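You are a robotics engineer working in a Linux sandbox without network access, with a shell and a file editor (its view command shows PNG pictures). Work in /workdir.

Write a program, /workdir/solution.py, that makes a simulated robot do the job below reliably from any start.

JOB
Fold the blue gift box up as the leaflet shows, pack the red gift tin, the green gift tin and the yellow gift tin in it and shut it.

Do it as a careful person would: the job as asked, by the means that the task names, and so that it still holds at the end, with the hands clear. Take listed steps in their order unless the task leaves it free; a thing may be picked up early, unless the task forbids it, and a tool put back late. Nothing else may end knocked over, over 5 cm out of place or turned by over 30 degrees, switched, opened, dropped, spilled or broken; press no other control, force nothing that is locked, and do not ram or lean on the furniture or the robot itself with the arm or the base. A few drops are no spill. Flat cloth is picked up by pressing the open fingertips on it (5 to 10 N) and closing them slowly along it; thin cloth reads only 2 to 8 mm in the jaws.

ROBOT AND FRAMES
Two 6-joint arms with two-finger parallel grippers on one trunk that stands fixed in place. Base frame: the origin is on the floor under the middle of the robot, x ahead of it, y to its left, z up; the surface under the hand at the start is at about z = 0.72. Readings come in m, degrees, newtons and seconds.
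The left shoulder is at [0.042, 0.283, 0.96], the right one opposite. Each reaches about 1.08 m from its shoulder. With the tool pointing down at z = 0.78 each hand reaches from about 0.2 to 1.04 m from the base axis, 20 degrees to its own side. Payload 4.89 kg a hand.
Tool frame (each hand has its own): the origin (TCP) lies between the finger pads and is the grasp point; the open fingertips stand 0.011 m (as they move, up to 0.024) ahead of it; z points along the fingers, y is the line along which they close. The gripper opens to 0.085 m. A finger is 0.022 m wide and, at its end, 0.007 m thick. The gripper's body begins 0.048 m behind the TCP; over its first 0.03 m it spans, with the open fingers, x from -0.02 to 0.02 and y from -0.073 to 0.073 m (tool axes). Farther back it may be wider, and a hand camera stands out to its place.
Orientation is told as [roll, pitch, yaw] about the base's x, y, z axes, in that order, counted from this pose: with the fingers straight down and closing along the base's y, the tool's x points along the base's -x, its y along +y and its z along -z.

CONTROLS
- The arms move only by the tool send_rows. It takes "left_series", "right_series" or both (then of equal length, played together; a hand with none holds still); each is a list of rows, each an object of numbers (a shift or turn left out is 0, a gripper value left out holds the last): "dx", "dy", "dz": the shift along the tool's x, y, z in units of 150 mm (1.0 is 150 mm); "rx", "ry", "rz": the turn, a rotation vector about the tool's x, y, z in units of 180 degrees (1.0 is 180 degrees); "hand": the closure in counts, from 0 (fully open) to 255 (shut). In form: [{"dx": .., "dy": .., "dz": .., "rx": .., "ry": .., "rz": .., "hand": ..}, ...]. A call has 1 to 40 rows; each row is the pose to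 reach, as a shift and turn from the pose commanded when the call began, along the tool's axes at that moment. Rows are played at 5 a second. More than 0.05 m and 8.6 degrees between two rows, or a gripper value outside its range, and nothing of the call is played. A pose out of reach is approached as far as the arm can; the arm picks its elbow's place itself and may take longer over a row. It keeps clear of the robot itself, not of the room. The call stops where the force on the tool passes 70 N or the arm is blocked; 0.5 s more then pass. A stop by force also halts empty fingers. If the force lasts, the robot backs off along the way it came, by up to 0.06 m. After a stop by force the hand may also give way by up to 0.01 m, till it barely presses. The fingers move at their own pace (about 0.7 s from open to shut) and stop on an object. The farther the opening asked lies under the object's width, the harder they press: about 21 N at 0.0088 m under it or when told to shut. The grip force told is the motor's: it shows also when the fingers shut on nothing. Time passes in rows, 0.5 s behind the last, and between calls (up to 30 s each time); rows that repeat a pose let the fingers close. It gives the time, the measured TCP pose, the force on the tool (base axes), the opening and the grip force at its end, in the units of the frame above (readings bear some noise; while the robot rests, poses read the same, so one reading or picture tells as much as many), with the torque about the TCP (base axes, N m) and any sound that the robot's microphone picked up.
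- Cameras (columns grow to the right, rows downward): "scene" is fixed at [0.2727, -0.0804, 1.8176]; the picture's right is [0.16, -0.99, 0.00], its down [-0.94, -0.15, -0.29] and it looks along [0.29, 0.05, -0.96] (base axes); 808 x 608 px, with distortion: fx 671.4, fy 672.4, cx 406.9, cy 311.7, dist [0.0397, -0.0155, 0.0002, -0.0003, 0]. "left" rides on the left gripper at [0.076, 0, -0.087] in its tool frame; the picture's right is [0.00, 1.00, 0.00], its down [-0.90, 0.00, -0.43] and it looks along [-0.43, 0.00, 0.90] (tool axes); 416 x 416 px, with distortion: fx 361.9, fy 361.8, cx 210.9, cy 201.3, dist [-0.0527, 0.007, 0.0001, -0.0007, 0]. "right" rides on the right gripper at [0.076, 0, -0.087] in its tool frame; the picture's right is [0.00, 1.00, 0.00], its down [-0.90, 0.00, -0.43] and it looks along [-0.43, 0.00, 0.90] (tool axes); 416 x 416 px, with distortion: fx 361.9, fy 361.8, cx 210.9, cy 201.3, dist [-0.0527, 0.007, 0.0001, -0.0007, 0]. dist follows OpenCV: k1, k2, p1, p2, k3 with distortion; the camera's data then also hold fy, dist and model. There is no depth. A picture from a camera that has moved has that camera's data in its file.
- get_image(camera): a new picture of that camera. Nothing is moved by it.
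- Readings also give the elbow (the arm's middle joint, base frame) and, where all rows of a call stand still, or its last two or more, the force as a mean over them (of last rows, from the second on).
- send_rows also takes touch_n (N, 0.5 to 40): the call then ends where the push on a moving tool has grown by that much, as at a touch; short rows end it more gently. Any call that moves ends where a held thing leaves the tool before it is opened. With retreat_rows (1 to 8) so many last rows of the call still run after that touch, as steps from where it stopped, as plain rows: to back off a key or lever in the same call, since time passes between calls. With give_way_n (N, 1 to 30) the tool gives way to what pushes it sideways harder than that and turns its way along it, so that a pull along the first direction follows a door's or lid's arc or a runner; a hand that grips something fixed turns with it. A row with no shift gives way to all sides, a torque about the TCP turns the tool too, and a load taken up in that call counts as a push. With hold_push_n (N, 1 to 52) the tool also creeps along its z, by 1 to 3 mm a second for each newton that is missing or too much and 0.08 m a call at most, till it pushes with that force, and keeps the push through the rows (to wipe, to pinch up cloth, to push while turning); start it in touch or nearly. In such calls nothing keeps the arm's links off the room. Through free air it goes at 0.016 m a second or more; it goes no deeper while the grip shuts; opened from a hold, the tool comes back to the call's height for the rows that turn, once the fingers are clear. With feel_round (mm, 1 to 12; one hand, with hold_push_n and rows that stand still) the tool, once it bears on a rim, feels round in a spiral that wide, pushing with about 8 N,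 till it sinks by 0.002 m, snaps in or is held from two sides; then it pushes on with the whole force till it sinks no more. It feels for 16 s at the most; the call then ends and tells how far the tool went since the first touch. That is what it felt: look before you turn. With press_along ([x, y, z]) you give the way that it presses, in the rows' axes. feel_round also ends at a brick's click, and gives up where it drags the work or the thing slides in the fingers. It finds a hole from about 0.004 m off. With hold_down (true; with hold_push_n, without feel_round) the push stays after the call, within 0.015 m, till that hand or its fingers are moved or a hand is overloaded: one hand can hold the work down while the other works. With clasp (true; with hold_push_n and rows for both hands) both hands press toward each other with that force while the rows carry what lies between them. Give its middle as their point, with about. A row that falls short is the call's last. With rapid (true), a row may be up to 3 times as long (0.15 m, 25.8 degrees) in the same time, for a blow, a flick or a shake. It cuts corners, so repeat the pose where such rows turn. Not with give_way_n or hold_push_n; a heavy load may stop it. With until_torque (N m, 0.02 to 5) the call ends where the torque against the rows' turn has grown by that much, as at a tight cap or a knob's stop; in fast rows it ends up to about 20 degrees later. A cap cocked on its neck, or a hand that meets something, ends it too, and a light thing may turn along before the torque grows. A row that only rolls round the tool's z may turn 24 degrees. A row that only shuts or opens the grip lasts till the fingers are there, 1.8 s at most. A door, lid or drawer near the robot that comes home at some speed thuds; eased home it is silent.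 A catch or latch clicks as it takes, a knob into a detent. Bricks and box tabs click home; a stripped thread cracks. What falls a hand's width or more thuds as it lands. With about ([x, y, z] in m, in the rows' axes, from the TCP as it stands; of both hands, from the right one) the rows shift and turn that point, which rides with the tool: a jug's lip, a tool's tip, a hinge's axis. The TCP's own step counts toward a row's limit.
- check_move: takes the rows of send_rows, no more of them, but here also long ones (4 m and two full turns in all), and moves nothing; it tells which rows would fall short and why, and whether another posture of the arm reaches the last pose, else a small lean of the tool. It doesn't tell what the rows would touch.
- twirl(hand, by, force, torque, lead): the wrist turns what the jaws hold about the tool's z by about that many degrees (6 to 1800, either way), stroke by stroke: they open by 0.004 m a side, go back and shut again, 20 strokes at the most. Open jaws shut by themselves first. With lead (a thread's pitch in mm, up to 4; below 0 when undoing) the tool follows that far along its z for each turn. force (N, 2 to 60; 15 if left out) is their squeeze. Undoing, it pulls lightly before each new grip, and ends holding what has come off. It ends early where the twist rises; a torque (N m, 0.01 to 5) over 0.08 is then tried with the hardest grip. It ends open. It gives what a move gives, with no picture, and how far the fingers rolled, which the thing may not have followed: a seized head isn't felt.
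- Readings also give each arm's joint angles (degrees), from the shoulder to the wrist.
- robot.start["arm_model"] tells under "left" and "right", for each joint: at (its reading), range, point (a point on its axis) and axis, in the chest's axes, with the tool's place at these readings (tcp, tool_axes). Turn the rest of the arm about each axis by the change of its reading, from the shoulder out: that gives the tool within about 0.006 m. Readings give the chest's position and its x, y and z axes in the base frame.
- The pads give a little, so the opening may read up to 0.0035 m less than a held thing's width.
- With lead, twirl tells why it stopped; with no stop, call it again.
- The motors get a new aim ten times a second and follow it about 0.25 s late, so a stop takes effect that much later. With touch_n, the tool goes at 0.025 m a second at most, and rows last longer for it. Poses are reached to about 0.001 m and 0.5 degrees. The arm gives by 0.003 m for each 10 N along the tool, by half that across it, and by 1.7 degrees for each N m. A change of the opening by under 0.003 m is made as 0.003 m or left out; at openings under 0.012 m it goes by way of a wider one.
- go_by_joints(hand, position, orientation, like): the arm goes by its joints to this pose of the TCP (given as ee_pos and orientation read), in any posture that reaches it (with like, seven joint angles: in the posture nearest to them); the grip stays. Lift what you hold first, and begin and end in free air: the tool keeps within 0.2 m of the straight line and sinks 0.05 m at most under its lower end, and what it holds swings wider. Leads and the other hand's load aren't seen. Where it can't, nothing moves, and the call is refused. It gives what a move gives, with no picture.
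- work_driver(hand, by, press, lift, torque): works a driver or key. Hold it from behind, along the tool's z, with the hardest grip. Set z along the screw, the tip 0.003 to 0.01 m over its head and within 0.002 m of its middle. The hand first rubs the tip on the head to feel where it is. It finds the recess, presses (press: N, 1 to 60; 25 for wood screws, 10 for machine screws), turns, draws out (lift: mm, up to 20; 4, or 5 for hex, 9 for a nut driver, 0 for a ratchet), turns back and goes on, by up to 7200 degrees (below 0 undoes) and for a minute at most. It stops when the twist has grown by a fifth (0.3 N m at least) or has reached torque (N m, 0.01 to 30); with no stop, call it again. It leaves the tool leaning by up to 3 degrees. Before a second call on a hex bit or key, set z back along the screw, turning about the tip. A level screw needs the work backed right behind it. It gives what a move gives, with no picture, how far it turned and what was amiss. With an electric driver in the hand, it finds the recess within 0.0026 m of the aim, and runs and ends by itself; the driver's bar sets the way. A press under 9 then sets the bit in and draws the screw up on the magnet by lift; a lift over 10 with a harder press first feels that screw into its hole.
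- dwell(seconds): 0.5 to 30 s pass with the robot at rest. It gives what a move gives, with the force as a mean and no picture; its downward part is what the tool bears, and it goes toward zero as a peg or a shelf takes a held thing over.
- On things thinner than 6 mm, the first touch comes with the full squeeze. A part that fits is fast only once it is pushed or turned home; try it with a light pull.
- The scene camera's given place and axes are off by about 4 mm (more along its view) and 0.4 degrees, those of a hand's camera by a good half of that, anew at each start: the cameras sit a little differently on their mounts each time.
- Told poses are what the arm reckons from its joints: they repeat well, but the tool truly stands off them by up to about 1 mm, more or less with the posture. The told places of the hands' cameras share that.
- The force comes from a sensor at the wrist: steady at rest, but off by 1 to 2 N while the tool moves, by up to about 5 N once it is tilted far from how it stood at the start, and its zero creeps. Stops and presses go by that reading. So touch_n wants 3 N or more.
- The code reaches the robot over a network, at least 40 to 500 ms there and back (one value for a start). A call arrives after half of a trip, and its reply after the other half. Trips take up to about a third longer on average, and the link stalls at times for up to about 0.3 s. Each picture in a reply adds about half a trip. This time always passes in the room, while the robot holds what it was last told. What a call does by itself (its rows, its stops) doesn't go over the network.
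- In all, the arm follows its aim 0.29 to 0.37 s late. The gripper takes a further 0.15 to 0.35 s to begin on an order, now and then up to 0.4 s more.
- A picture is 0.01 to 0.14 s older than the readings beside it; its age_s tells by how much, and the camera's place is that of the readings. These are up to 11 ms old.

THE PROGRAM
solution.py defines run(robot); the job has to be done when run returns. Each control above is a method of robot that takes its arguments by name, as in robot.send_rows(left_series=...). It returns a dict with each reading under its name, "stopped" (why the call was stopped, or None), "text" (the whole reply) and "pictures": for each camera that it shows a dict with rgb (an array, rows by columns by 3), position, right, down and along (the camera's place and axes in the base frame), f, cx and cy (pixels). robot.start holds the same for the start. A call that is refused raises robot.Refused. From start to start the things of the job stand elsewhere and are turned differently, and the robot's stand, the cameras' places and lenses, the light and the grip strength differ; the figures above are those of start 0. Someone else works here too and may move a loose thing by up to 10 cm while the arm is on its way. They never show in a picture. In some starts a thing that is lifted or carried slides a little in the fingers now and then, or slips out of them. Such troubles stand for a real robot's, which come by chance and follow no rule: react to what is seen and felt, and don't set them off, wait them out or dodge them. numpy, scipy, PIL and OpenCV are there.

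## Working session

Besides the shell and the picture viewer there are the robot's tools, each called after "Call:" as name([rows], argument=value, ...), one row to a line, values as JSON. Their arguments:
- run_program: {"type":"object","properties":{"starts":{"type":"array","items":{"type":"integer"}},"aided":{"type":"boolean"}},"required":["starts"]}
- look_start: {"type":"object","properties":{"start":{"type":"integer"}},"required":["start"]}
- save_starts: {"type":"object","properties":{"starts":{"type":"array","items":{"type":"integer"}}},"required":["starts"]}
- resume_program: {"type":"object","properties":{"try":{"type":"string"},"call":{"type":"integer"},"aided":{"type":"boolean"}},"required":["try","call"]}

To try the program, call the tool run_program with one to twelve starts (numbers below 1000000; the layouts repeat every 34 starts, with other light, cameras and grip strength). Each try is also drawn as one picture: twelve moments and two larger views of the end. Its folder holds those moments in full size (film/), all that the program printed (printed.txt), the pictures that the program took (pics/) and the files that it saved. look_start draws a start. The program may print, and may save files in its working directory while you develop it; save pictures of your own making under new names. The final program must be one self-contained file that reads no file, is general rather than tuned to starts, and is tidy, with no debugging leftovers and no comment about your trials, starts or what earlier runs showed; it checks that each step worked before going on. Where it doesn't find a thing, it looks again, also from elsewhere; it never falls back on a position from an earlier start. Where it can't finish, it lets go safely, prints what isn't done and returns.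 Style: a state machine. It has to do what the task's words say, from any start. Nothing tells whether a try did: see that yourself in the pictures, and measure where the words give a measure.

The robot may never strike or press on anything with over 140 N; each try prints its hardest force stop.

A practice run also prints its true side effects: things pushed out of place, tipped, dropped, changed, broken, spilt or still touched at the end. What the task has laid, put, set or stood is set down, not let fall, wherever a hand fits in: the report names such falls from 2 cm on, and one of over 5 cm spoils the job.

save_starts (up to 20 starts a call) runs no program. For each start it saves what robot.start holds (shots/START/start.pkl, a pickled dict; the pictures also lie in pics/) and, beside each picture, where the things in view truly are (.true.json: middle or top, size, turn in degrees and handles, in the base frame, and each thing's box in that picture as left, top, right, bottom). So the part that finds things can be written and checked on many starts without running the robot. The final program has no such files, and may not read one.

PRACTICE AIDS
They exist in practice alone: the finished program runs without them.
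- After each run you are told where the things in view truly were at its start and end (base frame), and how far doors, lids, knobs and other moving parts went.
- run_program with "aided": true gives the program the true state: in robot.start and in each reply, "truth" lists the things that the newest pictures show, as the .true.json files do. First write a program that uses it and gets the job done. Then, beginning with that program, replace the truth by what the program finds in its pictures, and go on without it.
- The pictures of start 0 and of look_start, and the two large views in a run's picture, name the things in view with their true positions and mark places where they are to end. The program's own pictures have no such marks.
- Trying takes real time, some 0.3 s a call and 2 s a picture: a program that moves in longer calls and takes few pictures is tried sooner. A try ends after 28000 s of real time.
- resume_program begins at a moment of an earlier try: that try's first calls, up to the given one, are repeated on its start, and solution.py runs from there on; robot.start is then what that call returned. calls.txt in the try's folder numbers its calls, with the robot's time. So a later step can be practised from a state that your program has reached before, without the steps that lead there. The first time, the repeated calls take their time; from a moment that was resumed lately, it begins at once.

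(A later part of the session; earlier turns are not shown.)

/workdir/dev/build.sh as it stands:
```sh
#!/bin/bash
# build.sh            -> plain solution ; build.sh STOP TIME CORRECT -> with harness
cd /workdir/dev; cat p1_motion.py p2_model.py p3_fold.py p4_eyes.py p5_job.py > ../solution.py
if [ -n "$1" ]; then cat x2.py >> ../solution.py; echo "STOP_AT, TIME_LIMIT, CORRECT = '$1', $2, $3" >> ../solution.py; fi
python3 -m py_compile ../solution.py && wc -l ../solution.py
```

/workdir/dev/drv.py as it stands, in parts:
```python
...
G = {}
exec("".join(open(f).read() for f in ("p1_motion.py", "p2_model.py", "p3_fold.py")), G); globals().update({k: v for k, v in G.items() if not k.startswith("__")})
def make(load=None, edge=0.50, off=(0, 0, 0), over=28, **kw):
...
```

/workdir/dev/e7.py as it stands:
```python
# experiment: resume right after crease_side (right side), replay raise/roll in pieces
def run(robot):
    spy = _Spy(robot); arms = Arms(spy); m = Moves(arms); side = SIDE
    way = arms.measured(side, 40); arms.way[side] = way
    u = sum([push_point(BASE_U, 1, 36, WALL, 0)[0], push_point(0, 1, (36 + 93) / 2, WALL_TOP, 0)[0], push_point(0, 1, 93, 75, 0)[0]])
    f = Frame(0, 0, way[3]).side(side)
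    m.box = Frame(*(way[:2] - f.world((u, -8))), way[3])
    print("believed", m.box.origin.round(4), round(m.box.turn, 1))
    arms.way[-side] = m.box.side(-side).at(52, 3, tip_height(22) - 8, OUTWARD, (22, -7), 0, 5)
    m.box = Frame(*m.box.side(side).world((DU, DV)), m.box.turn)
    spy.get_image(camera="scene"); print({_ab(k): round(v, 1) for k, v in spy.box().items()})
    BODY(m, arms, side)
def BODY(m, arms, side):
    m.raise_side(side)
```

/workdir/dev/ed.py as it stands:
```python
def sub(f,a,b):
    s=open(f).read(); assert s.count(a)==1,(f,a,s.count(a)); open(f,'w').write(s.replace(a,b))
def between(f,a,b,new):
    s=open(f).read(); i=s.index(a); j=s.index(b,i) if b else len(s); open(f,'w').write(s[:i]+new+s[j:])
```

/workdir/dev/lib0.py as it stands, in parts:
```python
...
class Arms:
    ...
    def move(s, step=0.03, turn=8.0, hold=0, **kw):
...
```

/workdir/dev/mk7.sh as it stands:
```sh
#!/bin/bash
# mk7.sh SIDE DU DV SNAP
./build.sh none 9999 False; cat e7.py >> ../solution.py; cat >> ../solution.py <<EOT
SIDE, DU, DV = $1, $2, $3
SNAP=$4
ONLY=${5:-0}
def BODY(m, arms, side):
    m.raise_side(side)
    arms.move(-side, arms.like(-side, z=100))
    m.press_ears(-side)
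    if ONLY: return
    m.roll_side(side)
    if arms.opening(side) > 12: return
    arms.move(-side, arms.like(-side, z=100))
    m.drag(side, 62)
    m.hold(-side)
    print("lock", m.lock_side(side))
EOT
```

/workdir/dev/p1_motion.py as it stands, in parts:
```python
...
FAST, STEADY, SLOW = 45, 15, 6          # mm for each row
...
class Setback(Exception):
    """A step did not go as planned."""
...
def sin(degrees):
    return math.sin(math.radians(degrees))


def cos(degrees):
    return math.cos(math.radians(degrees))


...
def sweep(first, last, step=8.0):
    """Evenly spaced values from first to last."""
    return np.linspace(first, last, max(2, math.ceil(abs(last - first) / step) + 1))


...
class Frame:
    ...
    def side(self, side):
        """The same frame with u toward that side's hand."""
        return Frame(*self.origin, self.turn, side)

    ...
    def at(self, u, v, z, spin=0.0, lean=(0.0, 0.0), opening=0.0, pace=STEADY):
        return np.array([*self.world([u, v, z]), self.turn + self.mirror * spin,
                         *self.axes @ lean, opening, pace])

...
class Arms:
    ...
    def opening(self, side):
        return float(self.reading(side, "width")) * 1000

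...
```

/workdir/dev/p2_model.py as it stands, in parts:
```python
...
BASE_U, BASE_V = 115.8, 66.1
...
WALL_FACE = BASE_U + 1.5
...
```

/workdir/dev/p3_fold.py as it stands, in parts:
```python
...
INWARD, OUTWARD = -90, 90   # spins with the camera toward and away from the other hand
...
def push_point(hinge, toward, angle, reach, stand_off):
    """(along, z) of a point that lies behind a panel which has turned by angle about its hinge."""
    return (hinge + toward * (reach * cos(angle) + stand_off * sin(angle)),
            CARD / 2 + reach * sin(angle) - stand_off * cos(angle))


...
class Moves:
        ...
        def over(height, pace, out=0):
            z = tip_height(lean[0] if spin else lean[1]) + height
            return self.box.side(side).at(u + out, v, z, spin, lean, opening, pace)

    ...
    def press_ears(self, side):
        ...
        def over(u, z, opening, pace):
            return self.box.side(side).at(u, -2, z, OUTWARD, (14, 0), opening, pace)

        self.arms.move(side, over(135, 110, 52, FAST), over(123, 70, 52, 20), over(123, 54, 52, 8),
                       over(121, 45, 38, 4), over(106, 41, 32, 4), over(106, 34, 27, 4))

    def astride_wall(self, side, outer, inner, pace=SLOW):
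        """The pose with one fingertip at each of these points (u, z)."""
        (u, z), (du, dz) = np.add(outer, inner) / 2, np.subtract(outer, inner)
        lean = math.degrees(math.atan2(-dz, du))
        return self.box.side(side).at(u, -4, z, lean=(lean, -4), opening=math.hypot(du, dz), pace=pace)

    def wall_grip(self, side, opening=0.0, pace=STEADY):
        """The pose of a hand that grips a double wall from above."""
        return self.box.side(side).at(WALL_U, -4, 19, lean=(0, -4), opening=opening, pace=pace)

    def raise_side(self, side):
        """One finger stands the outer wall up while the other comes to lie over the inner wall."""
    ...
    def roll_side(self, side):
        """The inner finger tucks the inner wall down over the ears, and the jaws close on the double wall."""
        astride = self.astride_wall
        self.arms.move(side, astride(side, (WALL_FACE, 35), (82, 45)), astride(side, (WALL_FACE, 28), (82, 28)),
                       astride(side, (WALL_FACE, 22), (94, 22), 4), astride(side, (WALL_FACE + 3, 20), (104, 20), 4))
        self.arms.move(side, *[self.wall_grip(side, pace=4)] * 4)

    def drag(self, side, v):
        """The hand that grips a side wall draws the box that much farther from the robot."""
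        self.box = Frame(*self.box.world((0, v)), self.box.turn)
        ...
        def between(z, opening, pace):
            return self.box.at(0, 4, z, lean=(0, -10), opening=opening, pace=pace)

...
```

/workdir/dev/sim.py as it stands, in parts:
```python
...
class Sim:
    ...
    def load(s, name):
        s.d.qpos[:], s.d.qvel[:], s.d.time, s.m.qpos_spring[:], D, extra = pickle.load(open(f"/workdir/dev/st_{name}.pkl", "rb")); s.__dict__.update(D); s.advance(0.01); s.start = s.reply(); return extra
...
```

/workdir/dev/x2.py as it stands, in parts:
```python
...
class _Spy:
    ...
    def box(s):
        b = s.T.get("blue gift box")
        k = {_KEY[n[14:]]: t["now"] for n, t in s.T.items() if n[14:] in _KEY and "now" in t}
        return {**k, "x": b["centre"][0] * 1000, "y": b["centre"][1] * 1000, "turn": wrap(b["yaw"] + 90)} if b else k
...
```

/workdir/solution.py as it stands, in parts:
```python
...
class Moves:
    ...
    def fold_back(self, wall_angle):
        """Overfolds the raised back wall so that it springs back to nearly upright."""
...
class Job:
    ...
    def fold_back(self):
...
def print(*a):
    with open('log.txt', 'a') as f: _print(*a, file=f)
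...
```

```bash
cd /workdir; cat runs/063_start364/log.txt; python3 - <<'EOF'
import cv2,glob,numpy as np
fs=sorted(glob.glob('/workdir/runs/063_start364/snap_*_left.png'))
ims=[cv2.imread(f) for f in fs][:6]
cv2.imwrite('/workdir/v/a.png',np.vstack([np.hstack(ims[:3]),np.hstack(ims[3:6])]))
EOF
```

```text
believed [ 0.634 -0.   ] -2.7
{'lfe': 76.2, 'ri': 49.2, 'lbe': 73.4, 'lo': 0.1, 'front': 75.2, 'back': 69.4, 'rt': 6.0, 'rfe': 77.3, 'ro': 33.8, 'rbe': 74.6, 'rw': 1.2, 'x': 634.0, 'y': -2.0, 'turn': -2.0}
   S0 raise_side rF=[-2, -2, 1] w=44 rt=7 ri=62 ro=93 rfe=102 rbe=101 lfe=76 lbe=73 lo=0 front=75 back=71 rw=1 x=634 y=-2 turn=-2
   S1 BODY lF=[0, 0, -1] w=0 rt=8 ri=65 ro=88 rfe=89 rbe=92 lid=0 lw=12 x=636 y=4
   S2 press_ears lF=[0, 0, 0] w=52 lt=0
   S3 press_ears lF=[0, 0, 0] w=52 li=-0
   S4 press_ears lF=[1, 0, 2] w=52
   S5 press_ears lF=[0, 0, 1] w=38 lfe=79 x=633 turn=0
   S6 press_ears lF=[1, 2, 4] w=34 ro=88 lfe=90 rbe=93 y=3
   S7 press_ears lF=[0, 1, 12] w=27
```

View /workdir/v/a.png

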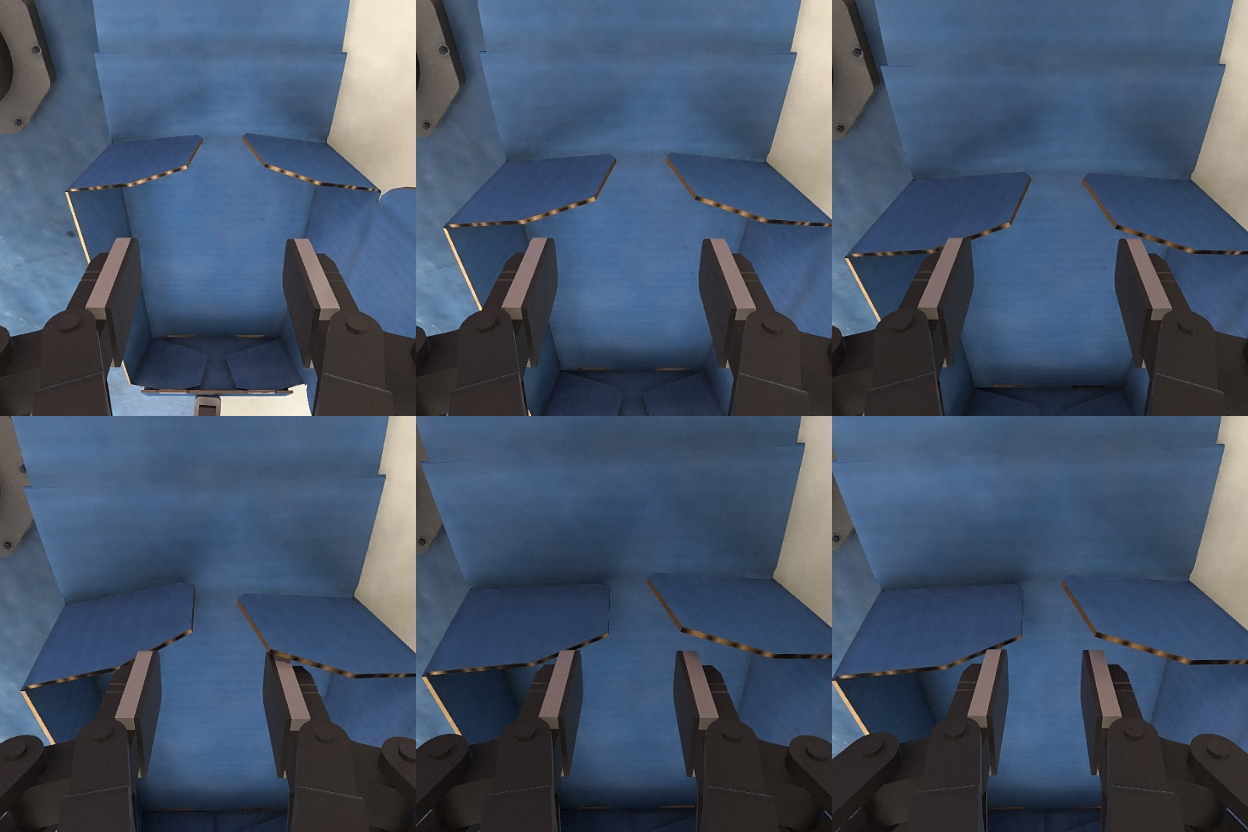

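```bash
cd /workdir; cp dev/old/solution_052.py solution.py; ls -d runs/*/log.txt | wc -l; python3 - <<'EOF'
import glob,re
for f in sorted(glob.glob('/workdir/runs/0[23]*/log.txt')):
    t=open(f).read()
    m=re.search(r"> fold_back.*?(> fold_side|$)",t,re.S)
    if not m or '> fold_ears' not in m[0]: continue
    d={}
    for k,v in re.findall(r" (back|front|lfe|lbe|rfe|rbe)=(-?\d+)",m[0]): d[k]=v
    print(f.split('/')[3],d, re.findall(r"MISS.*",m[0]))
EOF
```

```text
36
028_start73 {'rfe': '77', 'lfe': '78', 'lbe': '75', 'rbe': '76'} ['MISS rfe+33 lfe+33']
028_start76 {'lfe': '76', 'rfe': '76', 'rbe': '74', 'lbe': '76'} ['MISS lfe+33 rfe+33', 'MISS rfe+25']
028_start92 {'lfe': '76', 'rfe': '76', 'rbe': '74', 'lbe': '75'} ['MISS lw-46', 'MISS lfe+33 rfe+33', 'MISS rfe+33']
028_start99 {'rfe': '78', 'lfe': '77', 'lbe': '77', 'rbe': '75'} ['MISS rfe+34 lfe+34', 'MISS x+3']
034_start102 {'lfe': '73', 'rfe': '79', 'lbe': '79', 'rbe': '72'} ['MISS lid-10 x+11', 'MISS lid-8 x+8']
034_start105 {'lfe': '73', 'rfe': '79', 'lbe': '77', 'rbe': '72'} ['MISS x+9', 'MISS x+7']
034_start109 {'lfe': '73', 'rfe': '80', 'lbe': '78', 'rbe': '71'} ['MISS lid-10 x+10']
034_start114 {'rfe': '73', 'lfe': '79', 'rbe': '78', 'lbe': '71'} ['MISS x+8']
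034_start115 {'lfe': '74', 'rfe': '80', 'lbe': '76', 'rbe': '72'} ['MISS x+8', 'MISS x+7']
034_start116 {'lfe': '73', 'rfe': '80', 'lbe': '78', 'rbe': '72'} ['MISS lid-9 x+9', 'MISS lid-10 x+8']
034_start119 {'rfe': '80', 'lfe': '74', 'lbe': '80', 'rbe': '71'} ['MISS lid-10 x+10', 'MISS lid-9 x+7']
034_start125 {'lfe': '74', 'rfe': '79', 'lbe': '76', 'rbe': '71'} ['MISS x+8', 'MISS x+6']
034_start126 {'lbe': '77', 'lfe': '73', 'rfe': '80', 'rbe': '71'} ['MISS lbe+10', 'MISS x+9']
034_start128 {'rfe': '74', 'lfe': '73', 'lbe': '76', 'rbe': '75'} ['MISS x+10', 'MISS x+7']
034_start132 {'lfe': '83', 'rfe': '84', 'rbe': '72', 'lbe': '71'} ['MISS lid-9 x+10', 'MISS rfe+34']
034_start134 {'rfe': '72', 'lfe': '80', 'rbe': '82', 'lbe': '71'} ['MISS lid-10 x+10']
```

```bash
cd /workdir; python3 - <<'EOF'
import glob,pickle
for d in sorted(glob.glob('/workdir/runs/0[23]*')):
    fs=sorted(glob.glob(d+'/look_*.pkl'))
    for f in fs:
        e=pickle.load(open(f,'rb'))
        if e['state']=='fold_side':
            p=pickle.load(open(fs[fs.index(f)-1],'rb'))
            if p['state']!='fold_ears': break
            T={n[14:]:t.get('now') for n,t in p['truth'].items() if 'now' in t}
            print(d[-12:],'look',fs.index(f)-1,'call',p['call'],{k:round(float(e['known'][k])) for k in ('back','front','lid','left front ear','left back ear')},{k:T.get(k) for k in ('back wall','front wall','lid','left front ear','left back ear')})
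            break
EOF
```

```text
/028_start73 look 19 call 123 {'back': 75, 'front': 76, 'lid': -1, 'left front ear': 75, 'left back ear': 74} {'back wall': None, 'front wall': None, 'lid': None, 'left front ear': 77.6, 'left back ear': 74.8}
/028_start76 look 15 call 100 {'back': 73, 'front': 76, 'lid': -1, 'left front ear': 76, 'left back ear': 76} {'back wall': None, 'front wall': None, 'lid': None, 'left front ear': 76.4, 'left back ear': 75.6}
/028_start92 look 18 call 127 {'back': 71, 'front': 76, 'lid': 0, 'left front ear': 76, 'left back ear': 75} {'back wall': None, 'front wall': None, 'lid': None, 'left front ear': 76.3, 'left back ear': 74.8}
/028_start99 look 9 call 69 {'back': 77, 'front': 76, 'lid': -2, 'left front ear': 74, 'left back ear': 76} {'back wall': None, 'front wall': None, 'lid': None, 'left front ear': 76.8, 'left back ear': 77.1}
034_start102 look 12 call 88 {'back': 89, 'front': 88, 'lid': 0, 'left front ear': 72, 'left back ear': 80} {'back wall': None, 'front wall': None, 'lid': None, 'left front ear': 73.2, 'left back ear': 78.8}
034_start105 look 18 call 124 {'back': 89, 'front': 88, 'lid': -1, 'left front ear': 72, 'left back ear': 76} {'back wall': None, 'front wall': None, 'lid': None, 'left front ear': 72.8, 'left back ear': 76.9}
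034_start109 look 16 call 116 {'back': 89, 'front': 88, 'lid': -1, 'left front ear': 72, 'left back ear': 80} {'back wall': None, 'front wall': None, 'lid': None, 'left front ear': 73.1, 'left back ear': 78.4}
034_start114 look 13 call 98 {'back': 89, 'front': 88, 'lid': 0, 'left front ear': 80, 'left back ear': 72} {'back wall': None, 'front wall': None, 'lid': None, 'left front ear': 79.0, 'left back ear': 71.0}
034_start115 look 14 call 95 {'back': 89, 'front': 88, 'lid': -1, 'left front ear': 72, 'left back ear': 76} {'back wall': None, 'front wall': None, 'lid': None, 'left front ear': 73.9, 'left back ear': 76.5}
034_start116 look 14 call 103 {'back': 89, 'front': 88, 'lid': -1, 'left front ear': 72, 'left back ear': 76} {'back wall': None, 'front wall': None, 'lid': None, 'left front ear': 72.8, 'left back ear': 77.9}
034_start119 look 12 call 88 {'back': 89, 'front': 88, 'lid': -1, 'left front ear': 72, 'left back ear': 80} {'back wall': None, 'front wall': None, 'lid': None, 'left front ear': 73.8, 'left back ear': 80.0}
034_start125 look 12 call 89 {'back': 89, 'front': 88, 'lid': -1, 'left front ear': 72, 'left back ear': 76} {'back wall': None, 'front wall': None, 'lid': None, 'left front ear': 74.0, 'left back ear': 75.6}
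034_start126 look 13 call 98 {'back': 89, 'front': 88, 'lid': -1, 'left front ear': 72, 'left back ear': 76} {'back wall': None, 'front wall': None, 'lid': None, 'left front ear': 72.7, 'left back ear': 76.7}
034_start128 look 12 call 88 {'back': 89, 'front': 88, 'lid': 0, 'left front ear': 72, 'left back ear': 76} {'back wall': None, 'front wall': None, 'lid': None, 'left front ear': 73.2, 'left back ear': 76.1}
034_start132 look 13 call 95 {'back': 89, 'front': 88, 'lid': 0, 'left front ear': 84, 'left back ear': 72} {'back wall': None, 'front wall': None, 'lid': None, 'left front ear': 83.0, 'left back ear': 71.0}
034_start134 look 14 call 100 {'back': 89, 'front': 88, 'lid': -1, 'left front ear': 80, 'left back ear': 72} {'back wall': None, 'front wall': None, 'lid': None, 'left front ear': 80.0, 'left back ear': 70.7}
```

```bash
cd /workdir; python3 - <<'EOF'
import glob,pickle
for d in sorted(glob.glob('/workdir/runs/0[23]*')):
    fs=sorted(glob.glob(d+'/look_*.pkl'))
    for f in fs:
        e=pickle.load(open(f,'rb'))
        if e['state']=='fold_side':
            p=pickle.load(open(fs[fs.index(f)-1],'rb'))
            if p['state']!='fold_ears': break
            print(d[-12:],'look',fs.index(f)-1,'call',p['call'],{k:round(float(p['known'][k])) for k in ('back','front','lid')})
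            break
EOF
grep -A12 "> fold_back" runs/034_start102/log.txt | cut -c1-200
```

```text
/028_start73 look 19 call 123 {'back': 79, 'front': 81, 'lid': 1}
/028_start76 look 15 call 100 {'back': 78, 'front': 81, 'lid': 1}
/028_start92 look 18 call 127 {'back': 76, 'front': 80, 'lid': 0}
/028_start99 look 9 call 69 {'back': 79, 'front': 83, 'lid': 1}
034_start102 look 12 call 88 {'back': 86, 'front': 76, 'lid': -7}
034_start105 look 18 call 124 {'back': 79, 'front': 76, 'lid': -6}
034_start109 look 16 call 116 {'back': 87, 'front': 74, 'lid': -9}
034_start114 look 13 call 98 {'back': 84, 'front': 76, 'lid': -5}
034_start115 look 14 call 95 {'back': 82, 'front': 76, 'lid': -8}
034_start116 look 14 call 103 {'back': 85, 'front': 76, 'lid': -9}
034_start119 look 12 call 88 {'back': 84, 'front': 76, 'lid': -8}
034_start125 look 12 call 89 {'back': 81, 'front': 77, 'lid': -7}
034_start126 look 13 call 98 {'back': 86, 'front': 74, 'lid': -8}
034_start128 look 12 call 88 {'back': 82, 'front': 76, 'lid': -6}
034_start132 look 13 call 95 {'back': 74, 'front': 70, 'lid': -1}
034_start134 look 14 call 100 {'back': 88, 'front': 74, 'lid': -9}
> fold_back #47 t=103 F=0
  L9 follow 5s sup 274/621 err 0.1 -0.4 -0.6 | x=473
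> fold_front #56 t=142 F=43
  L10 follow 2s sup 377/920 err 10.8 -0.7 -0.5 | lfe=-34 rfe=-34 | MISS lid-10 x+11
> fold_ears #65 t=183 F=21
> slide #65 t=183 F=0
  L11 follow 1s sup 378/908 err 8.4 -0.2 -0.1 | x=465 | MISS lid-8 x+8
> fold_ears #70 t=196 F=1
  L12 follow 5s sup 436/1040 err 1.1 -0.6 -0.2 | lfe=73 rfe=79 lbe=79 rbe=72 x=468 turn=3
> fold_ears #88 t=270 F=24
> fold_side #88 t=270 F=0
    #103 lock_side t=339  heard: click, click
  L13 follow 3s sup 745/1152 err -0.1 -0.6 -0.2 | lw=6 rt=94 rfe=90 ro=90 ri=85 x=541 y=3 | MISS rfe-10
```

```bash
cd /workdir/dev; python3 - <<'EOF'
from ed import *
sub("p3_fold.py","""            return self.box.side(side).at(u, -2, z, OUTWARD, (14, 0), opening, pace)

        self.arms.move(side, over(135, 110, 52, FAST), over(123, 70, 52, 20), over(123, 54, 52, 8),
                       over(121, 45, 38, 4), over(106, 41, 32, 4), over(106, 34, 27, 4))
""","""            return self.box.side(side).at(u, 2, z, OUTWARD, (14, 0), opening, pace)

        self.arms.move(side, over(140, 110, 56, FAST), over(132, 72, 56, 20), over(132, 55, 56, 8),
                       over(130, 45, 42, 4), over(114, 41, 34, 4), over(114, 34, 29, 4))
""")
sub("p3_fold.py","""        self.arms.move(side, *[self.wall_grip(side, pace=4)] * 4)
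""","""        self.arms.move(side, *[self.wall_grip(side, pace=4)] * 4)
        if self.arms.opening(side) > 14:
            raise Setback("the inner wall did not go down over the ears")
""")
EOF
./mk7.sh 1 0 0 '{"raise_side":(99,("scene",)),"press_ears":(99,("scene","left")),"roll_side":(1,("scene",)),"drag":(9,("scene",))}'
```

```text
1566 ../solution.py
```

Call:
resume_program(try="052_start364", call=118, aided=true)

```text
start 364: the program ran to its end; ended at 379 s after 31 calls; force stops 0; side effects: tin gift is still touched; picture: runs/064_start364/film.png
truly, at the start (base frame, m): blue gift box middle [0.707, -0.136, 0.721], turned -90.0 degrees; red gift tin middle [0.678, -0.33, 0.733], turned -171.0 degrees; blue gift box inside top [0.711, -0.136, 0.722], turned -90.0 degrees; green gift tin middle [0.951, -0.482, 0.731], turned 57.0 degrees; yellow gift tin middle [0.797, 0.245, 0.731], turned 170.0 degrees; blue gift box right front ear middle [0.615, -0.278, 0.721], turned to 0.0 degrees (shut 90.0, open 0.0); blue gift box right inner wall middle [0.705, -0.334, 0.721], turned to 0.0 degrees (shut 90.0, open 0.0); blue gift box right wall top middle [0.705, -0.306, 0.721], turned to 0.0 degrees (shut 90.0, open 0.0); blue gift box right outer wall middle [0.706, -0.278, 0.721], turned to -0.0 degrees (shut 90.0, open 0.0); blue gift box front wall middle [0.615, -0.135, 0.721], turned to 0.0 degrees (shut 90.0, open 0.0); blue gift box left front ear middle [0.618, 0.008, 0.721], turned to 0.0 degrees (shut 90.0, open 0.0); blue gift box left inner wall middle [0.709, 0.062, 0.721], turned to -0.0 degrees (shut 90.0, open 0.0); blue gift box right back ear middle [0.796, -0.279, 0.721], turned to 0.0 degrees (shut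 90.0, open 0.0); blue gift box left wall top middle [0.708, 0.034, 0.721], turned to -0.0 degrees (shut 90.0, open 0.0); blue gift box left outer wall middle [0.708, 0.006, 0.721], turned to 0.0 degrees (shut 90.0, open 0.0); blue gift box back wall middle [0.799, -0.137, 0.721], turned to -0.0 degrees (shut 90.0, open 0.0)
truly, at the end (base frame, m): blue gift box middle [0.699, -0.004, 0.721], turned -93.0 degrees; red gift tin middle [0.681, -0.445, 0.731], turned -171.0 degrees; blue gift box inside top [0.703, -0.004, 0.722], turned -93.0 degrees; green gift tin middle [0.951, -0.482, 0.731], turned 57.0 degrees; yellow gift tin middle [0.781, 0.246, 0.731], turned 129.0 degrees; blue gift box right wall top middle [0.694, -0.117, 0.773], turned to 93.5 degrees (shut 90.0, open 0.0); blue gift box right inner wall middle [0.694, -0.115, 0.747], turned to 85.7 degrees (shut 90.0, open 0.0); blue gift box right outer wall middle [0.693, -0.12, 0.747], turned to 89.5 degrees (shut 90.0, open 0.0); blue gift box right front ear middle [0.655, -0.116, 0.747], turned to 89.6 degrees (shut 90.0, open 0.0); blue gift box right back ear middle [0.732, -0.119, 0.747], turned to 89.6 degrees (shut 90.0, open 0.0); blue gift box left front ear middle [0.665, 0.118, 0.747], turned to 76.4 degrees (shut 90.0, open 0.0); blue gift box left back ear middle [0.744, 0.116, 0.747], turned to 73.5 degrees (shut 90.0, open 0.0); blue gift box left outer wall middle [0.705, 0.138, 0.721], turned to 0.7 degrees (shut 90.0, open 0.0); blue gift box front wall middle [0.631, -0.001, 0.747], turned to 86.9 degrees (shut 90.0, open 0.0); blue gift box back wall middle [0.766, -0.007, 0.747], turned to 86.8 degrees (shut 90.0, open 0.0); blue gift box right lid wing middle [0.766, -0.134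, 0.841], turned to 1.0 degrees (shut 90.0, open 0.0)
truly, parts that move: blue gift box right front ear turns from 90 (shut) to 0 (open) degrees: 0 at the start, 0 to 102.2 on the way, 89.6 at the end; blue gift box right inner wall turns from 90 (shut) to 0 (open) degrees: 0 at the start, 0 to 139.9 on the way, 85.7 at the end; blue gift box right wall top turns from 90 (shut) to 0 (open) degrees: 0 at the start, 0 to 93.9 on the way, 93.5 at the end; blue gift box right outer wall turns from 90 (shut) to 0 (open) degrees: -0 at the start, -0 to 93.4 on the way, 89.5 at the end; blue gift box front wall turns from 90 (shut) to 0 (open) degrees: 0 at the start, 0 to 91.2 on the way, 86.9 at the end; blue gift box left front ear turns from 90 (shut) to 0 (open) degrees: 0 at the start, 0 to 96.6 on the way, 76.4 at the end; blue gift box left inner wall turns from 90 (shut) to 0 (open) degrees: -0 at the start, -0 to -0 on the way, -0 at the end; blue gift box right back ear turns from 90 (shut) to 0 (open) degrees: 0 at the start, 0 to 101.1 on the way, 89.6 at the end
```

```bash
cd /workdir; cat runs/064_start364/log.txt
```

```text
believed [ 0.634 -0.   ] -2.7
{'lfe': 76.2, 'ri': 49.2, 'lbe': 73.4, 'lo': 0.1, 'front': 75.2, 'back': 69.4, 'rt': 6.0, 'rfe': 77.3, 'ro': 33.8, 'rbe': 74.6, 'rw': 1.2, 'x': 634.0, 'y': -2.0, 'turn': -2.0}
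   S0 raise_side rF=[-2, -2, 1] w=44 rt=7 ri=62 ro=93 rfe=102 rbe=101 lfe=76 lbe=73 lo=0 front=75 back=71 rw=1 x=634 y=-2 turn=-2
   S1 press_ears lF=[0, -1, 5] w=30 rt=9 ri=67 ro=85 lfe=97 lbe=92 rfe=90 rbe=90 lt=0 lw=5 x=636 y=5
   S2 roll_side rF=[-1, 0, 1] w=36 rt=15 ri=104 lbe=91 lw=8
   S3 roll_side rF=[0, 1, 1] w=36 ri=123 ro=87 li=-0
   S4 roll_side rF=[0, 1, 2] w=23 ri=140 ro=90 lfe=92 lbe=87 y=2
   S5 roll_side rF=[0, 1, 1] w=17 ri=138 rt=22 lfe=86 lbe=81 lw=5 y=-4
   S6 roll_side rF=[-2, -2, 4] w=6 rt=52 ri=127 lfe=88 y=-2
   S7 roll_side rF=[-2, -3, 5] w=6 rt=54 ri=126 lfe=86
   S8 roll_side rF=[-1, -2, 2] w=6
   S9 roll_side rF=[-1, -1, 1] w=6
   S10 drag rF=[-1, 0, 0] w=6 lfe=76 front=90 lw=8 back=90 x=698 y=-4
    #30 lock_side t=374  heard: click, click
lock True
```

```bash
cd /workdir/dev; ./mk7.sh 1 -3 5 '{"raise_side":(99,("scene",)),"press_ears":(99,("scene","left")),"roll_side":(2,("scene",))}'
```

```text
1566 ../solution.py
```

Call:
resume_program(try="052_start364", call=118, aided=true)

```text
start 364: the program ran to its end; ended at 370 s after 22 calls; force stops 0; side effects: tin gift is still touched; picture: runs/065_start364/film.png
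truly, at the start (base frame, m): blue gift box middle [0.707, -0.136, 0.721], turned -90.0 degrees; red gift tin middle [0.678, -0.33, 0.733], turned -171.0 degrees; blue gift box inside top [0.711, -0.136, 0.722], turned -90.0 degrees; green gift tin middle [0.951, -0.482, 0.731], turned 57.0 degrees; yellow gift tin middle [0.797, 0.245, 0.731], turned 170.0 degrees; blue gift box right front ear middle [0.615, -0.278, 0.721], turned to 0.0 degrees (shut 90.0, open 0.0); blue gift box right inner wall middle [0.705, -0.334, 0.721], turned to 0.0 degrees (shut 90.0, open 0.0); blue gift box right wall top middle [0.705, -0.306, 0.721], turned to 0.0 degrees (shut 90.0, open 0.0); blue gift box right outer wall middle [0.706, -0.278, 0.721], turned to -0.0 degrees (shut 90.0, open 0.0); blue gift box front wall middle [0.615, -0.135, 0.721], turned to 0.0 degrees (shut 90.0, open 0.0); blue gift box left front ear middle [0.618, 0.008, 0.721], turned to 0.0 degrees (shut 90.0, open 0.0); blue gift box left inner wall middle [0.709, 0.062, 0.721], turned to -0.0 degrees (shut 90.0, open 0.0); blue gift box right back ear middle [0.796, -0.279, 0.721], turned to 0.0 degrees (shut 90.0, open 0.0); blue gift box left wall top middle [0.708, 0.034, 0.721], turned to -0.0 degrees (shut 90.0, open 0.0); blue gift box left outer wall middle [0.708, 0.006, 0.721], turned to 0.0 degrees (shut 90.0, open 0.0); blue gift box back wall middle [0.799, -0.137, 0.721], turned to -0.0 degrees (shut 90.0, open 0.0)
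truly, at the end (base frame, m): blue gift box middle [0.699, -0.001, 0.721], turned -92.0 degrees; red gift tin middle [0.681, -0.445, 0.731], turned -171.0 degrees; blue gift box inside top [0.703, -0.001, 0.722], turned -92.0 degrees; green gift tin middle [0.951, -0.482, 0.731], turned 57.0 degrees; yellow gift tin middle [0.782, 0.246, 0.731], turned 129.0 degrees; blue gift box right wall top middle [0.694, -0.114, 0.773], turned to 93.4 degrees (shut 90.0, open 0.0); blue gift box right inner wall middle [0.694, -0.111, 0.747], turned to 85.8 degrees (shut 90.0, open 0.0); blue gift box right outer wall middle [0.694, -0.117, 0.747], turned to 89.5 degrees (shut 90.0, open 0.0); blue gift box right front ear middle [0.656, -0.113, 0.747], turned to 89.6 degrees (shut 90.0, open 0.0); blue gift box right back ear middle [0.732, -0.116, 0.747], turned to 89.5 degrees (shut 90.0, open 0.0); blue gift box left back ear middle [0.743, 0.119, 0.747], turned to 73.5 degrees (shut 90.0, open 0.0); blue gift box left front ear middle [0.665, 0.121, 0.747], turned to 76.4 degrees (shut 90.0, open 0.0); blue gift box left outer wall middle [0.705, 0.141, 0.721], turned to 0.7 degrees (shut 90.0, open 0.0); blue gift box back wall middle [0.766, -0.003, 0.747], turned to 86.8 degrees (shut 90.0, open 0.0); blue gift box front wall middle [0.632, 0.002, 0.747], turned to 86.9 degrees (shut 90.0, open 0.0); blue gift box right lid wing middle [0.767, -0.131, 0.841], turned to 1.2 degrees (shut 90.0, open 0.0)
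truly, parts that move: blue gift box right front ear turns from 90 (shut) to 0 (open) degrees: 0 at the start, 0 to 105.1 on the way, 89.6 at the end; blue gift box right inner wall turns from 90 (shut) to 0 (open) degrees: 0 at the start, 0 to 137 on the way, 85.8 at the end; blue gift box right wall top turns from 90 (shut) to 0 (open) degrees: 0 at the start, 0 to 94.1 on the way, 93.4 at the end; blue gift box right outer wall turns from 90 (shut) to 0 (open) degrees: -0 at the start, -0 to 94.2 on the way, 89.5 at the end; blue gift box front wall turns from 90 (shut) to 0 (open) degrees: 0 at the start, 0 to 89.6 on the way, 86.9 at the end; blue gift box left front ear turns from 90 (shut) to 0 (open) degrees: 0 at the start, 0 to 93.6 on the way, 76.4 at the end; blue gift box left inner wall turns from 90 (shut) to 0 (open) degrees: -0 at the start, -0 to -0 on the way, -0 at the end; blue gift box right back ear turns from 90 (shut) to 0 (open) degrees: 0 at the start, 0 to 103 on the way, 89.5 at the end
```

```bash
cd /workdir/dev; ./mk7.sh 1 6 -5 '{"raise_side":(99,("scene",)),"press_ears":(99,("scene","left")),"roll_side":(2,("scene",))}'
```

```text
1566 ../solution.py
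```

Call:
resume_program(try="052_start364", call=118, aided=true)

```text
start 364: the program crashed; ended at 346 s after 15 calls; force stops 0; side effects: tin gift left back ear is still touched; tin gift right roll is still touched; tin gift right inner is still touched; tin gift left front ear is still touched; tin gift left dust is still touched; picture: runs/066_start364/film.png
truly, at the start (base frame, m): blue gift box middle [0.707, -0.136, 0.721], turned -90.0 degrees; red gift tin middle [0.678, -0.33, 0.733], turned -171.0 degrees; blue gift box inside top [0.711, -0.136, 0.722], turned -90.0 degrees; green gift tin middle [0.951, -0.482, 0.731], turned 57.0 degrees; yellow gift tin middle [0.797, 0.245, 0.731], turned 170.0 degrees; blue gift box right front ear middle [0.615, -0.278, 0.721], turned to 0.0 degrees (shut 90.0, open 0.0); blue gift box right inner wall middle [0.705, -0.334, 0.721], turned to 0.0 degrees (shut 90.0, open 0.0); blue gift box right wall top middle [0.705, -0.306, 0.721], turned to 0.0 degrees (shut 90.0, open 0.0); blue gift box right outer wall middle [0.706, -0.278, 0.721], turned to -0.0 degrees (shut 90.0, open 0.0); blue gift box front wall middle [0.615, -0.135, 0.721], turned to 0.0 degrees (shut 90.0, open 0.0); blue gift box left front ear middle [0.618, 0.008, 0.721], turned to 0.0 degrees (shut 90.0, open 0.0); blue gift box left inner wall middle [0.709, 0.062, 0.721], turned to -0.0 degrees (shut 90.0, open 0.0); blue gift box right back ear middle [0.796, -0.279, 0.721], turned to 0.0 degrees (shut 90.0, open 0.0); blue gift box left wall top middle [0.708, 0.034, 0.721], turned to -0.0 degrees (shut 90.0, open 0.0); blue gift box left outer wall middle [0.708, 0.006, 0.721], turned to 0.0 degrees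 (shut 90.0, open 0.0); blue gift box back wall middle [0.799, -0.137, 0.721], turned to -0.0 degrees (shut 90.0, open 0.0)
truly, at the end (base frame, m): blue gift box middle [0.634, 0.01, 0.721], turned -92.0 degrees; red gift tin middle [0.681, -0.445, 0.731], turned -171.0 degrees; blue gift box inside top [0.638, 0.01, 0.722], turned -92.0 degrees; green gift tin middle [0.951, -0.482, 0.731], turned 57.0 degrees; yellow gift tin middle [0.781, 0.246, 0.731], turned 129.0 degrees; blue gift box right inner wall middle [0.63, -0.116, 0.77], turned to 114.5 degrees (shut 90.0, open 0.0); blue gift box right wall top middle [0.629, -0.14, 0.763], turned to 4.1 degrees (shut 90.0, open 0.0); blue gift box right outer wall middle [0.63, -0.122, 0.741], turned to 51.0 degrees (shut 90.0, open 0.0); blue gift box right front ear middle [0.594, -0.103, 0.745], turned to 89.0 degrees (shut 90.0, open 0.0); blue gift box left front ear middle [0.6, 0.118, 0.745], turned to 102.7 degrees (shut 90.0, open 0.0); blue gift box left back ear middle [0.674, 0.116, 0.745], turned to 101.7 degrees (shut 90.0, open 0.0); blue gift box right back ear middle [0.666, -0.105, 0.745], turned to 88.9 degrees (shut 90.0, open 0.0); blue gift box left outer wall middle [0.638, 0.152, 0.722], turned to 1.9 degrees (shut 90.0, open 0.0); blue gift box left wall top middle [0.639, 0.18, 0.723], turned to 0.1 degrees (shut 90.0, open 0.0); blue gift box left lid wing middle [0.702, 0.135, 0.841], turned to 6.1 degrees (shut 90.0, open 0.0); blue gift box right lid wing middle [0.696, -0.119, 0.841], turned to 1.2 degrees (shut 90.0, open 0.0)
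truly, parts that move: blue gift box right front ear turns from 90 (shut) to 0 (open) degrees: 0 at the start, 0 to 89 on the way, 89 at the end; blue gift box right inner wall turns from 90 (shut) to 0 (open) degrees: 0 at the start, 0 to 114.5 on the way, 114.5 at the end; blue gift box right wall top turns from 90 (shut) to 0 (open) degrees: 0 at the start, -5.1 to 17.1 on the way, 4.1 at the end; blue gift box right outer wall turns from 90 (shut) to 0 (open) degrees: -0 at the start, -0 to 72.4 on the way, 51 at the end; blue gift box front wall turns from 90 (shut) to 0 (open) degrees: 0 at the start, 0 to 91.6 on the way, 91.6 at the end; blue gift box left front ear turns from 90 (shut) to 0 (open) degrees: 0 at the start, 0 to 107.9 on the way, 102.7 at the end; blue gift box left inner wall turns from 90 (shut) to 0 (open) degrees: -0 at the start, -0 to -0 on the way, -0 at the end; blue gift box right back ear turns from 90 (shut) to 0 (open) degrees: 0 at the start, 0 to 89 on the way, 88.9 at the end
Traceback (most recent call last):
  File "solution.py", line 1578, in run
    BODY(m, arms, side)
    ~~~~^^^^^^^^^^^^^^^
  File "solution.py", line 1589, in BODY
    m.roll_side(side)
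    ~~~~~~~~~~~^^^^^^
  File "solution.py", line 531, in roll_side
    raise Setback("the inner wall did not go down over the ears")
<run_path>.Setback: the inner wall did not go down over the ears
```

```bash
cd /workdir; cp dev/old/solution_052.py solution.py; tail -n +3 runs/06[56]_start364/log.txt; python3 - <<'EOF'
import cv2,glob,numpy as np
fs=sorted(glob.glob('/workdir/runs/06[456]_start364/snap_001_left.png'))
cv2.imwrite('/workdir/v/a.png',np.hstack([cv2.imread(f) for f in fs]))
EOF
```

```text
==> runs/065_start364/log.txt <==
   S0 raise_side rF=[-2, -2, -1] w=46 rt=8 ri=60 ro=94 rfe=105 rbe=103 lfe=76 lbe=73 lo=0 front=75 back=71 rw=1 x=634 y=-1 turn=-2
   S1 press_ears lF=[1, 1, 10] w=29 ri=66 ro=89 lbe=96 rfe=90 lfe=93 rbe=90 lt=0 lw=-2 y=3
   S2 roll_side rF=[0, 1, 1] w=36 ri=118 rt=15 lw=-1 li=-0
   S3 roll_side rF=[1, 3, 1] w=17 rt=26 ri=137 ro=91 lbe=94 lfe=92 y=1
   S4 roll_side rF=[-1, -2, 3] w=6 rt=52 ri=127
   S5 roll_side rF=[-1, -2, 2] w=6
    #21 lock_side t=365  heard: click, click
lock True

==> runs/066_start364/log.txt <==
   S0 raise_side rF=[-2, -4, -2] w=54 ri=100 rt=-5 ro=65 rfe=82 rbe=82 lfe=76 lbe=73 lo=1 front=75 back=69 rw=1 x=634 y=0 turn=-2
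   S1 press_ears lF=[-1, 0, 14] w=30 ri=113 rt=3 ro=44 rfe=89 lfe=108 lbe=106 rbe=89 lo=3 lw=8 lt=0 y=14
   S2 roll_side rF=[-3, -4, 4] w=51 rt=4 ro=57 lo=2 lw=7
   S3 roll_side rF=[1, 8, 13] w=51 ro=54 lfe=103 lbe=102 y=10
   S4 roll_side rF=[1, 8, 13] w=50 ro=51
   S5 roll_side rF=[1, 7, 13] w=50
```

View /workdir/v/a.png

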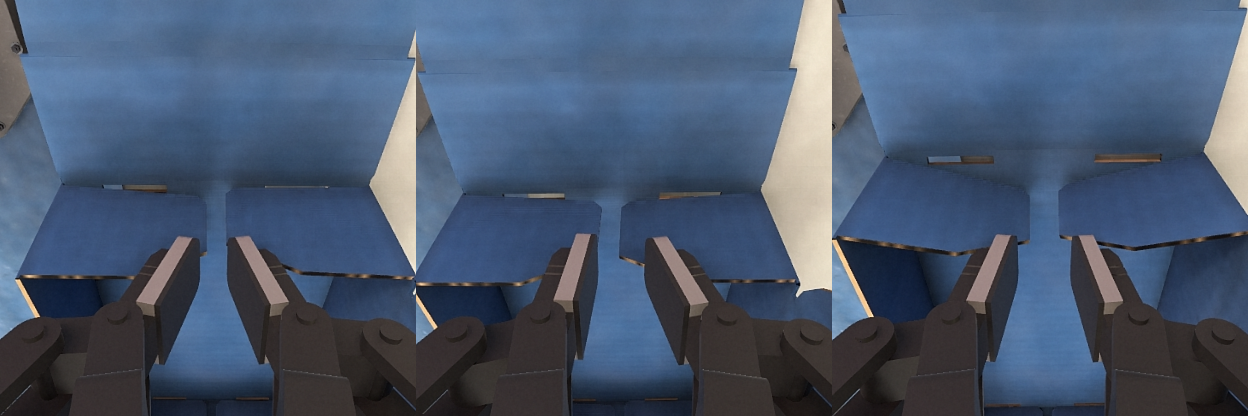

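```bash
cd /workdir/dev; python3 - <<'EOF'
from ed import *
between("p3_fold.py","    def raise_side(self, side):","    def roll_side(",'''    def raise_side(self, side):
        """One finger stands the outer wall up. The other passes behind the inner wall's edge and lies on its face."""
        def behind(angle, reach=38, pace=8, lean=50, opening=80):
            outer = push_point(BASE_U, 1, angle, reach, 1)
            return self.astride_wall(side, outer, outer + opening * np.array([-cos(lean), sin(lean)]), pace)

        self.arms.move(side, behind(50, 125, 25), behind(14, 85, STEADY), behind(15, 50),
                       *map(behind, sweep(35, 88, 12)),
                       *[behind(98, lean=70, opening=opening) for opening in (80, 80, 56, 56, 56)],
                       self.astride_wall(side, (WALL_FACE, 37), (84, 68)))

''')
EOF
./mk7.sh 1 8 -5 '{"raise_side":(99,("scene",)),"press_ears":(99,("scene","left")),"roll_side":(2,("scene",))}'
```

```text
1566 ../solution.py
```

Call:
resume_program(try="052_start364", call=118, aided=true)

```text
start 364: the program ran to its end; ended at 371 s after 23 calls; force stops 0; side effects: tin gift is still touched; picture: runs/067_start364/film.png
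truly, at the start (base frame, m): blue gift box middle [0.707, -0.136, 0.721], turned -90.0 degrees; red gift tin middle [0.678, -0.33, 0.733], turned -171.0 degrees; blue gift box inside top [0.711, -0.136, 0.722], turned -90.0 degrees; green gift tin middle [0.951, -0.482, 0.731], turned 57.0 degrees; yellow gift tin middle [0.797, 0.245, 0.731], turned 170.0 degrees; blue gift box right front ear middle [0.615, -0.278, 0.721], turned to 0.0 degrees (shut 90.0, open 0.0); blue gift box right inner wall middle [0.705, -0.334, 0.721], turned to 0.0 degrees (shut 90.0, open 0.0); blue gift box right wall top middle [0.705, -0.306, 0.721], turned to 0.0 degrees (shut 90.0, open 0.0); blue gift box right outer wall middle [0.706, -0.278, 0.721], turned to -0.0 degrees (shut 90.0, open 0.0); blue gift box front wall middle [0.615, -0.135, 0.721], turned to 0.0 degrees (shut 90.0, open 0.0); blue gift box left front ear middle [0.618, 0.008, 0.721], turned to 0.0 degrees (shut 90.0, open 0.0); blue gift box left inner wall middle [0.709, 0.062, 0.721], turned to -0.0 degrees (shut 90.0, open 0.0); blue gift box right back ear middle [0.796, -0.279, 0.721], turned to 0.0 degrees (shut 90.0, open 0.0); blue gift box left wall top middle [0.708, 0.034, 0.721], turned to -0.0 degrees (shut 90.0, open 0.0); blue gift box left outer wall middle [0.708, 0.006, 0.721], turned to 0.0 degrees (shut 90.0, open 0.0); blue gift box back wall middle [0.799, -0.137, 0.721], turned to -0.0 degrees (shut 90.0, open 0.0)
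truly, at the end (base frame, m): blue gift box middle [0.699, -0.012, 0.721], turned -93.0 degrees; red gift tin middle [0.681, -0.445, 0.731], turned -171.0 degrees; blue gift box inside top [0.703, -0.012, 0.722], turned -93.0 degrees; green gift tin middle [0.951, -0.482, 0.731], turned 57.0 degrees; yellow gift tin middle [0.781, 0.246, 0.731], turned 129.0 degrees; blue gift box right wall top middle [0.694, -0.126, 0.773], turned to 93.7 degrees (shut 90.0, open 0.0); blue gift box right outer wall middle [0.694, -0.128, 0.747], turned to 89.5 degrees (shut 90.0, open 0.0); blue gift box right inner wall middle [0.694, -0.123, 0.747], turned to 85.5 degrees (shut 90.0, open 0.0); blue gift box right front ear middle [0.656, -0.124, 0.747], turned to 89.6 degrees (shut 90.0, open 0.0); blue gift box right back ear middle [0.732, -0.127, 0.747], turned to 89.5 degrees (shut 90.0, open 0.0); blue gift box left front ear middle [0.666, 0.11, 0.747], turned to 76.4 degrees (shut 90.0, open 0.0); blue gift box left back ear middle [0.744, 0.108, 0.747], turned to 73.5 degrees (shut 90.0, open 0.0); blue gift box left outer wall middle [0.706, 0.13, 0.721], turned to 0.0 degrees (shut 90.0, open 0.0); blue gift box front wall middle [0.632, -0.009, 0.747], turned to 86.9 degrees (shut 90.0, open 0.0); blue gift box back wall middle [0.767, -0.015, 0.747], turned to 86.7 degrees (shut 90.0, open 0.0); blue gift box right lid wing middle [0.768, -0.142, 0.841], turned to -0.2 degrees (shut 90.0, open 0.0)
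truly, parts that move: blue gift box right front ear turns from 90 (shut) to 0 (open) degrees: 0 at the start, 0 to 90.1 on the way, 89.6 at the end; blue gift box right inner wall turns from 90 (shut) to 0 (open) degrees: 0 at the start, 0 to 137.8 on the way, 85.5 at the end; blue gift box right wall top turns from 90 (shut) to 0 (open) degrees: 0 at the start, 0 to 95.1 on the way, 93.7 at the end; blue gift box right outer wall turns from 90 (shut) to 0 (open) degrees: -0 at the start, -0 to 90.6 on the way, 89.5 at the end; blue gift box front wall turns from 90 (shut) to 0 (open) degrees: 0 at the start, 0 to 91.6 on the way, 86.9 at the end; blue gift box left front ear turns from 90 (shut) to 0 (open) degrees: 0 at the start, 0 to 99.1 on the way, 76.4 at the end; blue gift box left inner wall turns from 90 (shut) to 0 (open) degrees: -0 at the start, -0 to -0 on the way, -0 at the end; blue gift box right back ear turns from 90 (shut) to 0 (open) degrees: 0 at the start, 0 to 90.1 on the way, 89.5 at the end
```

```bash
cd /workdir/dev; ./mk7.sh 1 -3 4 '{"raise_side":(99,("scene",)),"press_ears":(99,("scene","left")),"roll_side":(2,("scene",))}'
```

```text
1566 ../solution.py
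```

Call:
resume_program(try="052_start364", call=118, aided=true)

```text
start 364: the program ran to its end; ended at 380 s after 25 calls; force stops 0; side effects: tin gift is still touched; picture: runs/068_start364/film.png
truly, at the start (base frame, m): blue gift box middle [0.707, -0.136, 0.721], turned -90.0 degrees; red gift tin middle [0.678, -0.33, 0.733], turned -171.0 degrees; blue gift box inside top [0.711, -0.136, 0.722], turned -90.0 degrees; green gift tin middle [0.951, -0.482, 0.731], turned 57.0 degrees; yellow gift tin middle [0.797, 0.245, 0.731], turned 170.0 degrees; blue gift box right front ear middle [0.615, -0.278, 0.721], turned to 0.0 degrees (shut 90.0, open 0.0); blue gift box right inner wall middle [0.705, -0.334, 0.721], turned to 0.0 degrees (shut 90.0, open 0.0); blue gift box right wall top middle [0.705, -0.306, 0.721], turned to 0.0 degrees (shut 90.0, open 0.0); blue gift box right outer wall middle [0.706, -0.278, 0.721], turned to -0.0 degrees (shut 90.0, open 0.0); blue gift box front wall middle [0.615, -0.135, 0.721], turned to 0.0 degrees (shut 90.0, open 0.0); blue gift box left front ear middle [0.618, 0.008, 0.721], turned to 0.0 degrees (shut 90.0, open 0.0); blue gift box left inner wall middle [0.709, 0.062, 0.721], turned to -0.0 degrees (shut 90.0, open 0.0); blue gift box right back ear middle [0.796, -0.279, 0.721], turned to 0.0 degrees (shut 90.0, open 0.0); blue gift box left wall top middle [0.708, 0.034, 0.721], turned to -0.0 degrees (shut 90.0, open 0.0); blue gift box left outer wall middle [0.708, 0.006, 0.721], turned to 0.0 degrees (shut 90.0, open 0.0); blue gift box back wall middle [0.799, -0.137, 0.721], turned to -0.0 degrees (shut 90.0, open 0.0)
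truly, at the end (base frame, m): blue gift box middle [0.698, -0.001, 0.721], turned -92.0 degrees; red gift tin middle [0.681, -0.445, 0.731], turned -171.0 degrees; blue gift box inside top [0.702, -0.001, 0.722], turned -92.0 degrees; green gift tin middle [0.951, -0.482, 0.731], turned 57.0 degrees; yellow gift tin middle [0.782, 0.246, 0.731], turned 129.0 degrees; blue gift box right wall top middle [0.693, -0.115, 0.773], turned to 93.8 degrees (shut 90.0, open 0.0); blue gift box right inner wall middle [0.693, -0.112, 0.747], turned to 85.4 degrees (shut 90.0, open 0.0); blue gift box right outer wall middle [0.693, -0.117, 0.747], turned to 89.5 degrees (shut 90.0, open 0.0); blue gift box right front ear middle [0.655, -0.113, 0.747], turned to 89.6 degrees (shut 90.0, open 0.0); blue gift box right back ear middle [0.731, -0.116, 0.747], turned to 89.6 degrees (shut 90.0, open 0.0); blue gift box left back ear middle [0.743, 0.119, 0.747], turned to 73.5 degrees (shut 90.0, open 0.0); blue gift box left front ear middle [0.664, 0.121, 0.747], turned to 76.4 degrees (shut 90.0, open 0.0); blue gift box left outer wall middle [0.704, 0.141, 0.721], turned to 0.3 degrees (shut 90.0, open 0.0); blue gift box back wall middle [0.765, -0.004, 0.747], turned to 86.8 degrees (shut 90.0, open 0.0); blue gift box front wall middle [0.631, 0.002, 0.747], turned to 86.9 degrees (shut 90.0, open 0.0); blue gift box right lid wing middle [0.766, -0.131, 0.841], turned to 1.1 degrees (shut 90.0, open 0.0)
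truly, parts that move: blue gift box right front ear turns from 90 (shut) to 0 (open) degrees: 0 at the start, 0 to 107.7 on the way, 89.6 at the end; blue gift box right inner wall turns from 90 (shut) to 0 (open) degrees: 0 at the start, 0 to 137 on the way, 85.4 at the end; blue gift box right wall top turns from 90 (shut) to 0 (open) degrees: 0 at the start, 0 to 95.2 on the way, 93.8 at the end; blue gift box right outer wall turns from 90 (shut) to 0 (open) degrees: -0 at the start, -0 to 96 on the way, 89.5 at the end; blue gift box front wall turns from 90 (shut) to 0 (open) degrees: 0 at the start, 0 to 89.3 on the way, 86.9 at the end; blue gift box left front ear turns from 90 (shut) to 0 (open) degrees: 0 at the start, 0 to 94.8 on the way, 76.4 at the end; blue gift box left inner wall turns from 90 (shut) to 0 (open) degrees: -0 at the start, -0 to -0 on the way, -0 at the end; blue gift box right back ear turns from 90 (shut) to 0 (open) degrees: 0 at the start, 0 to 108.1 on the way, 89.6 at the end
```

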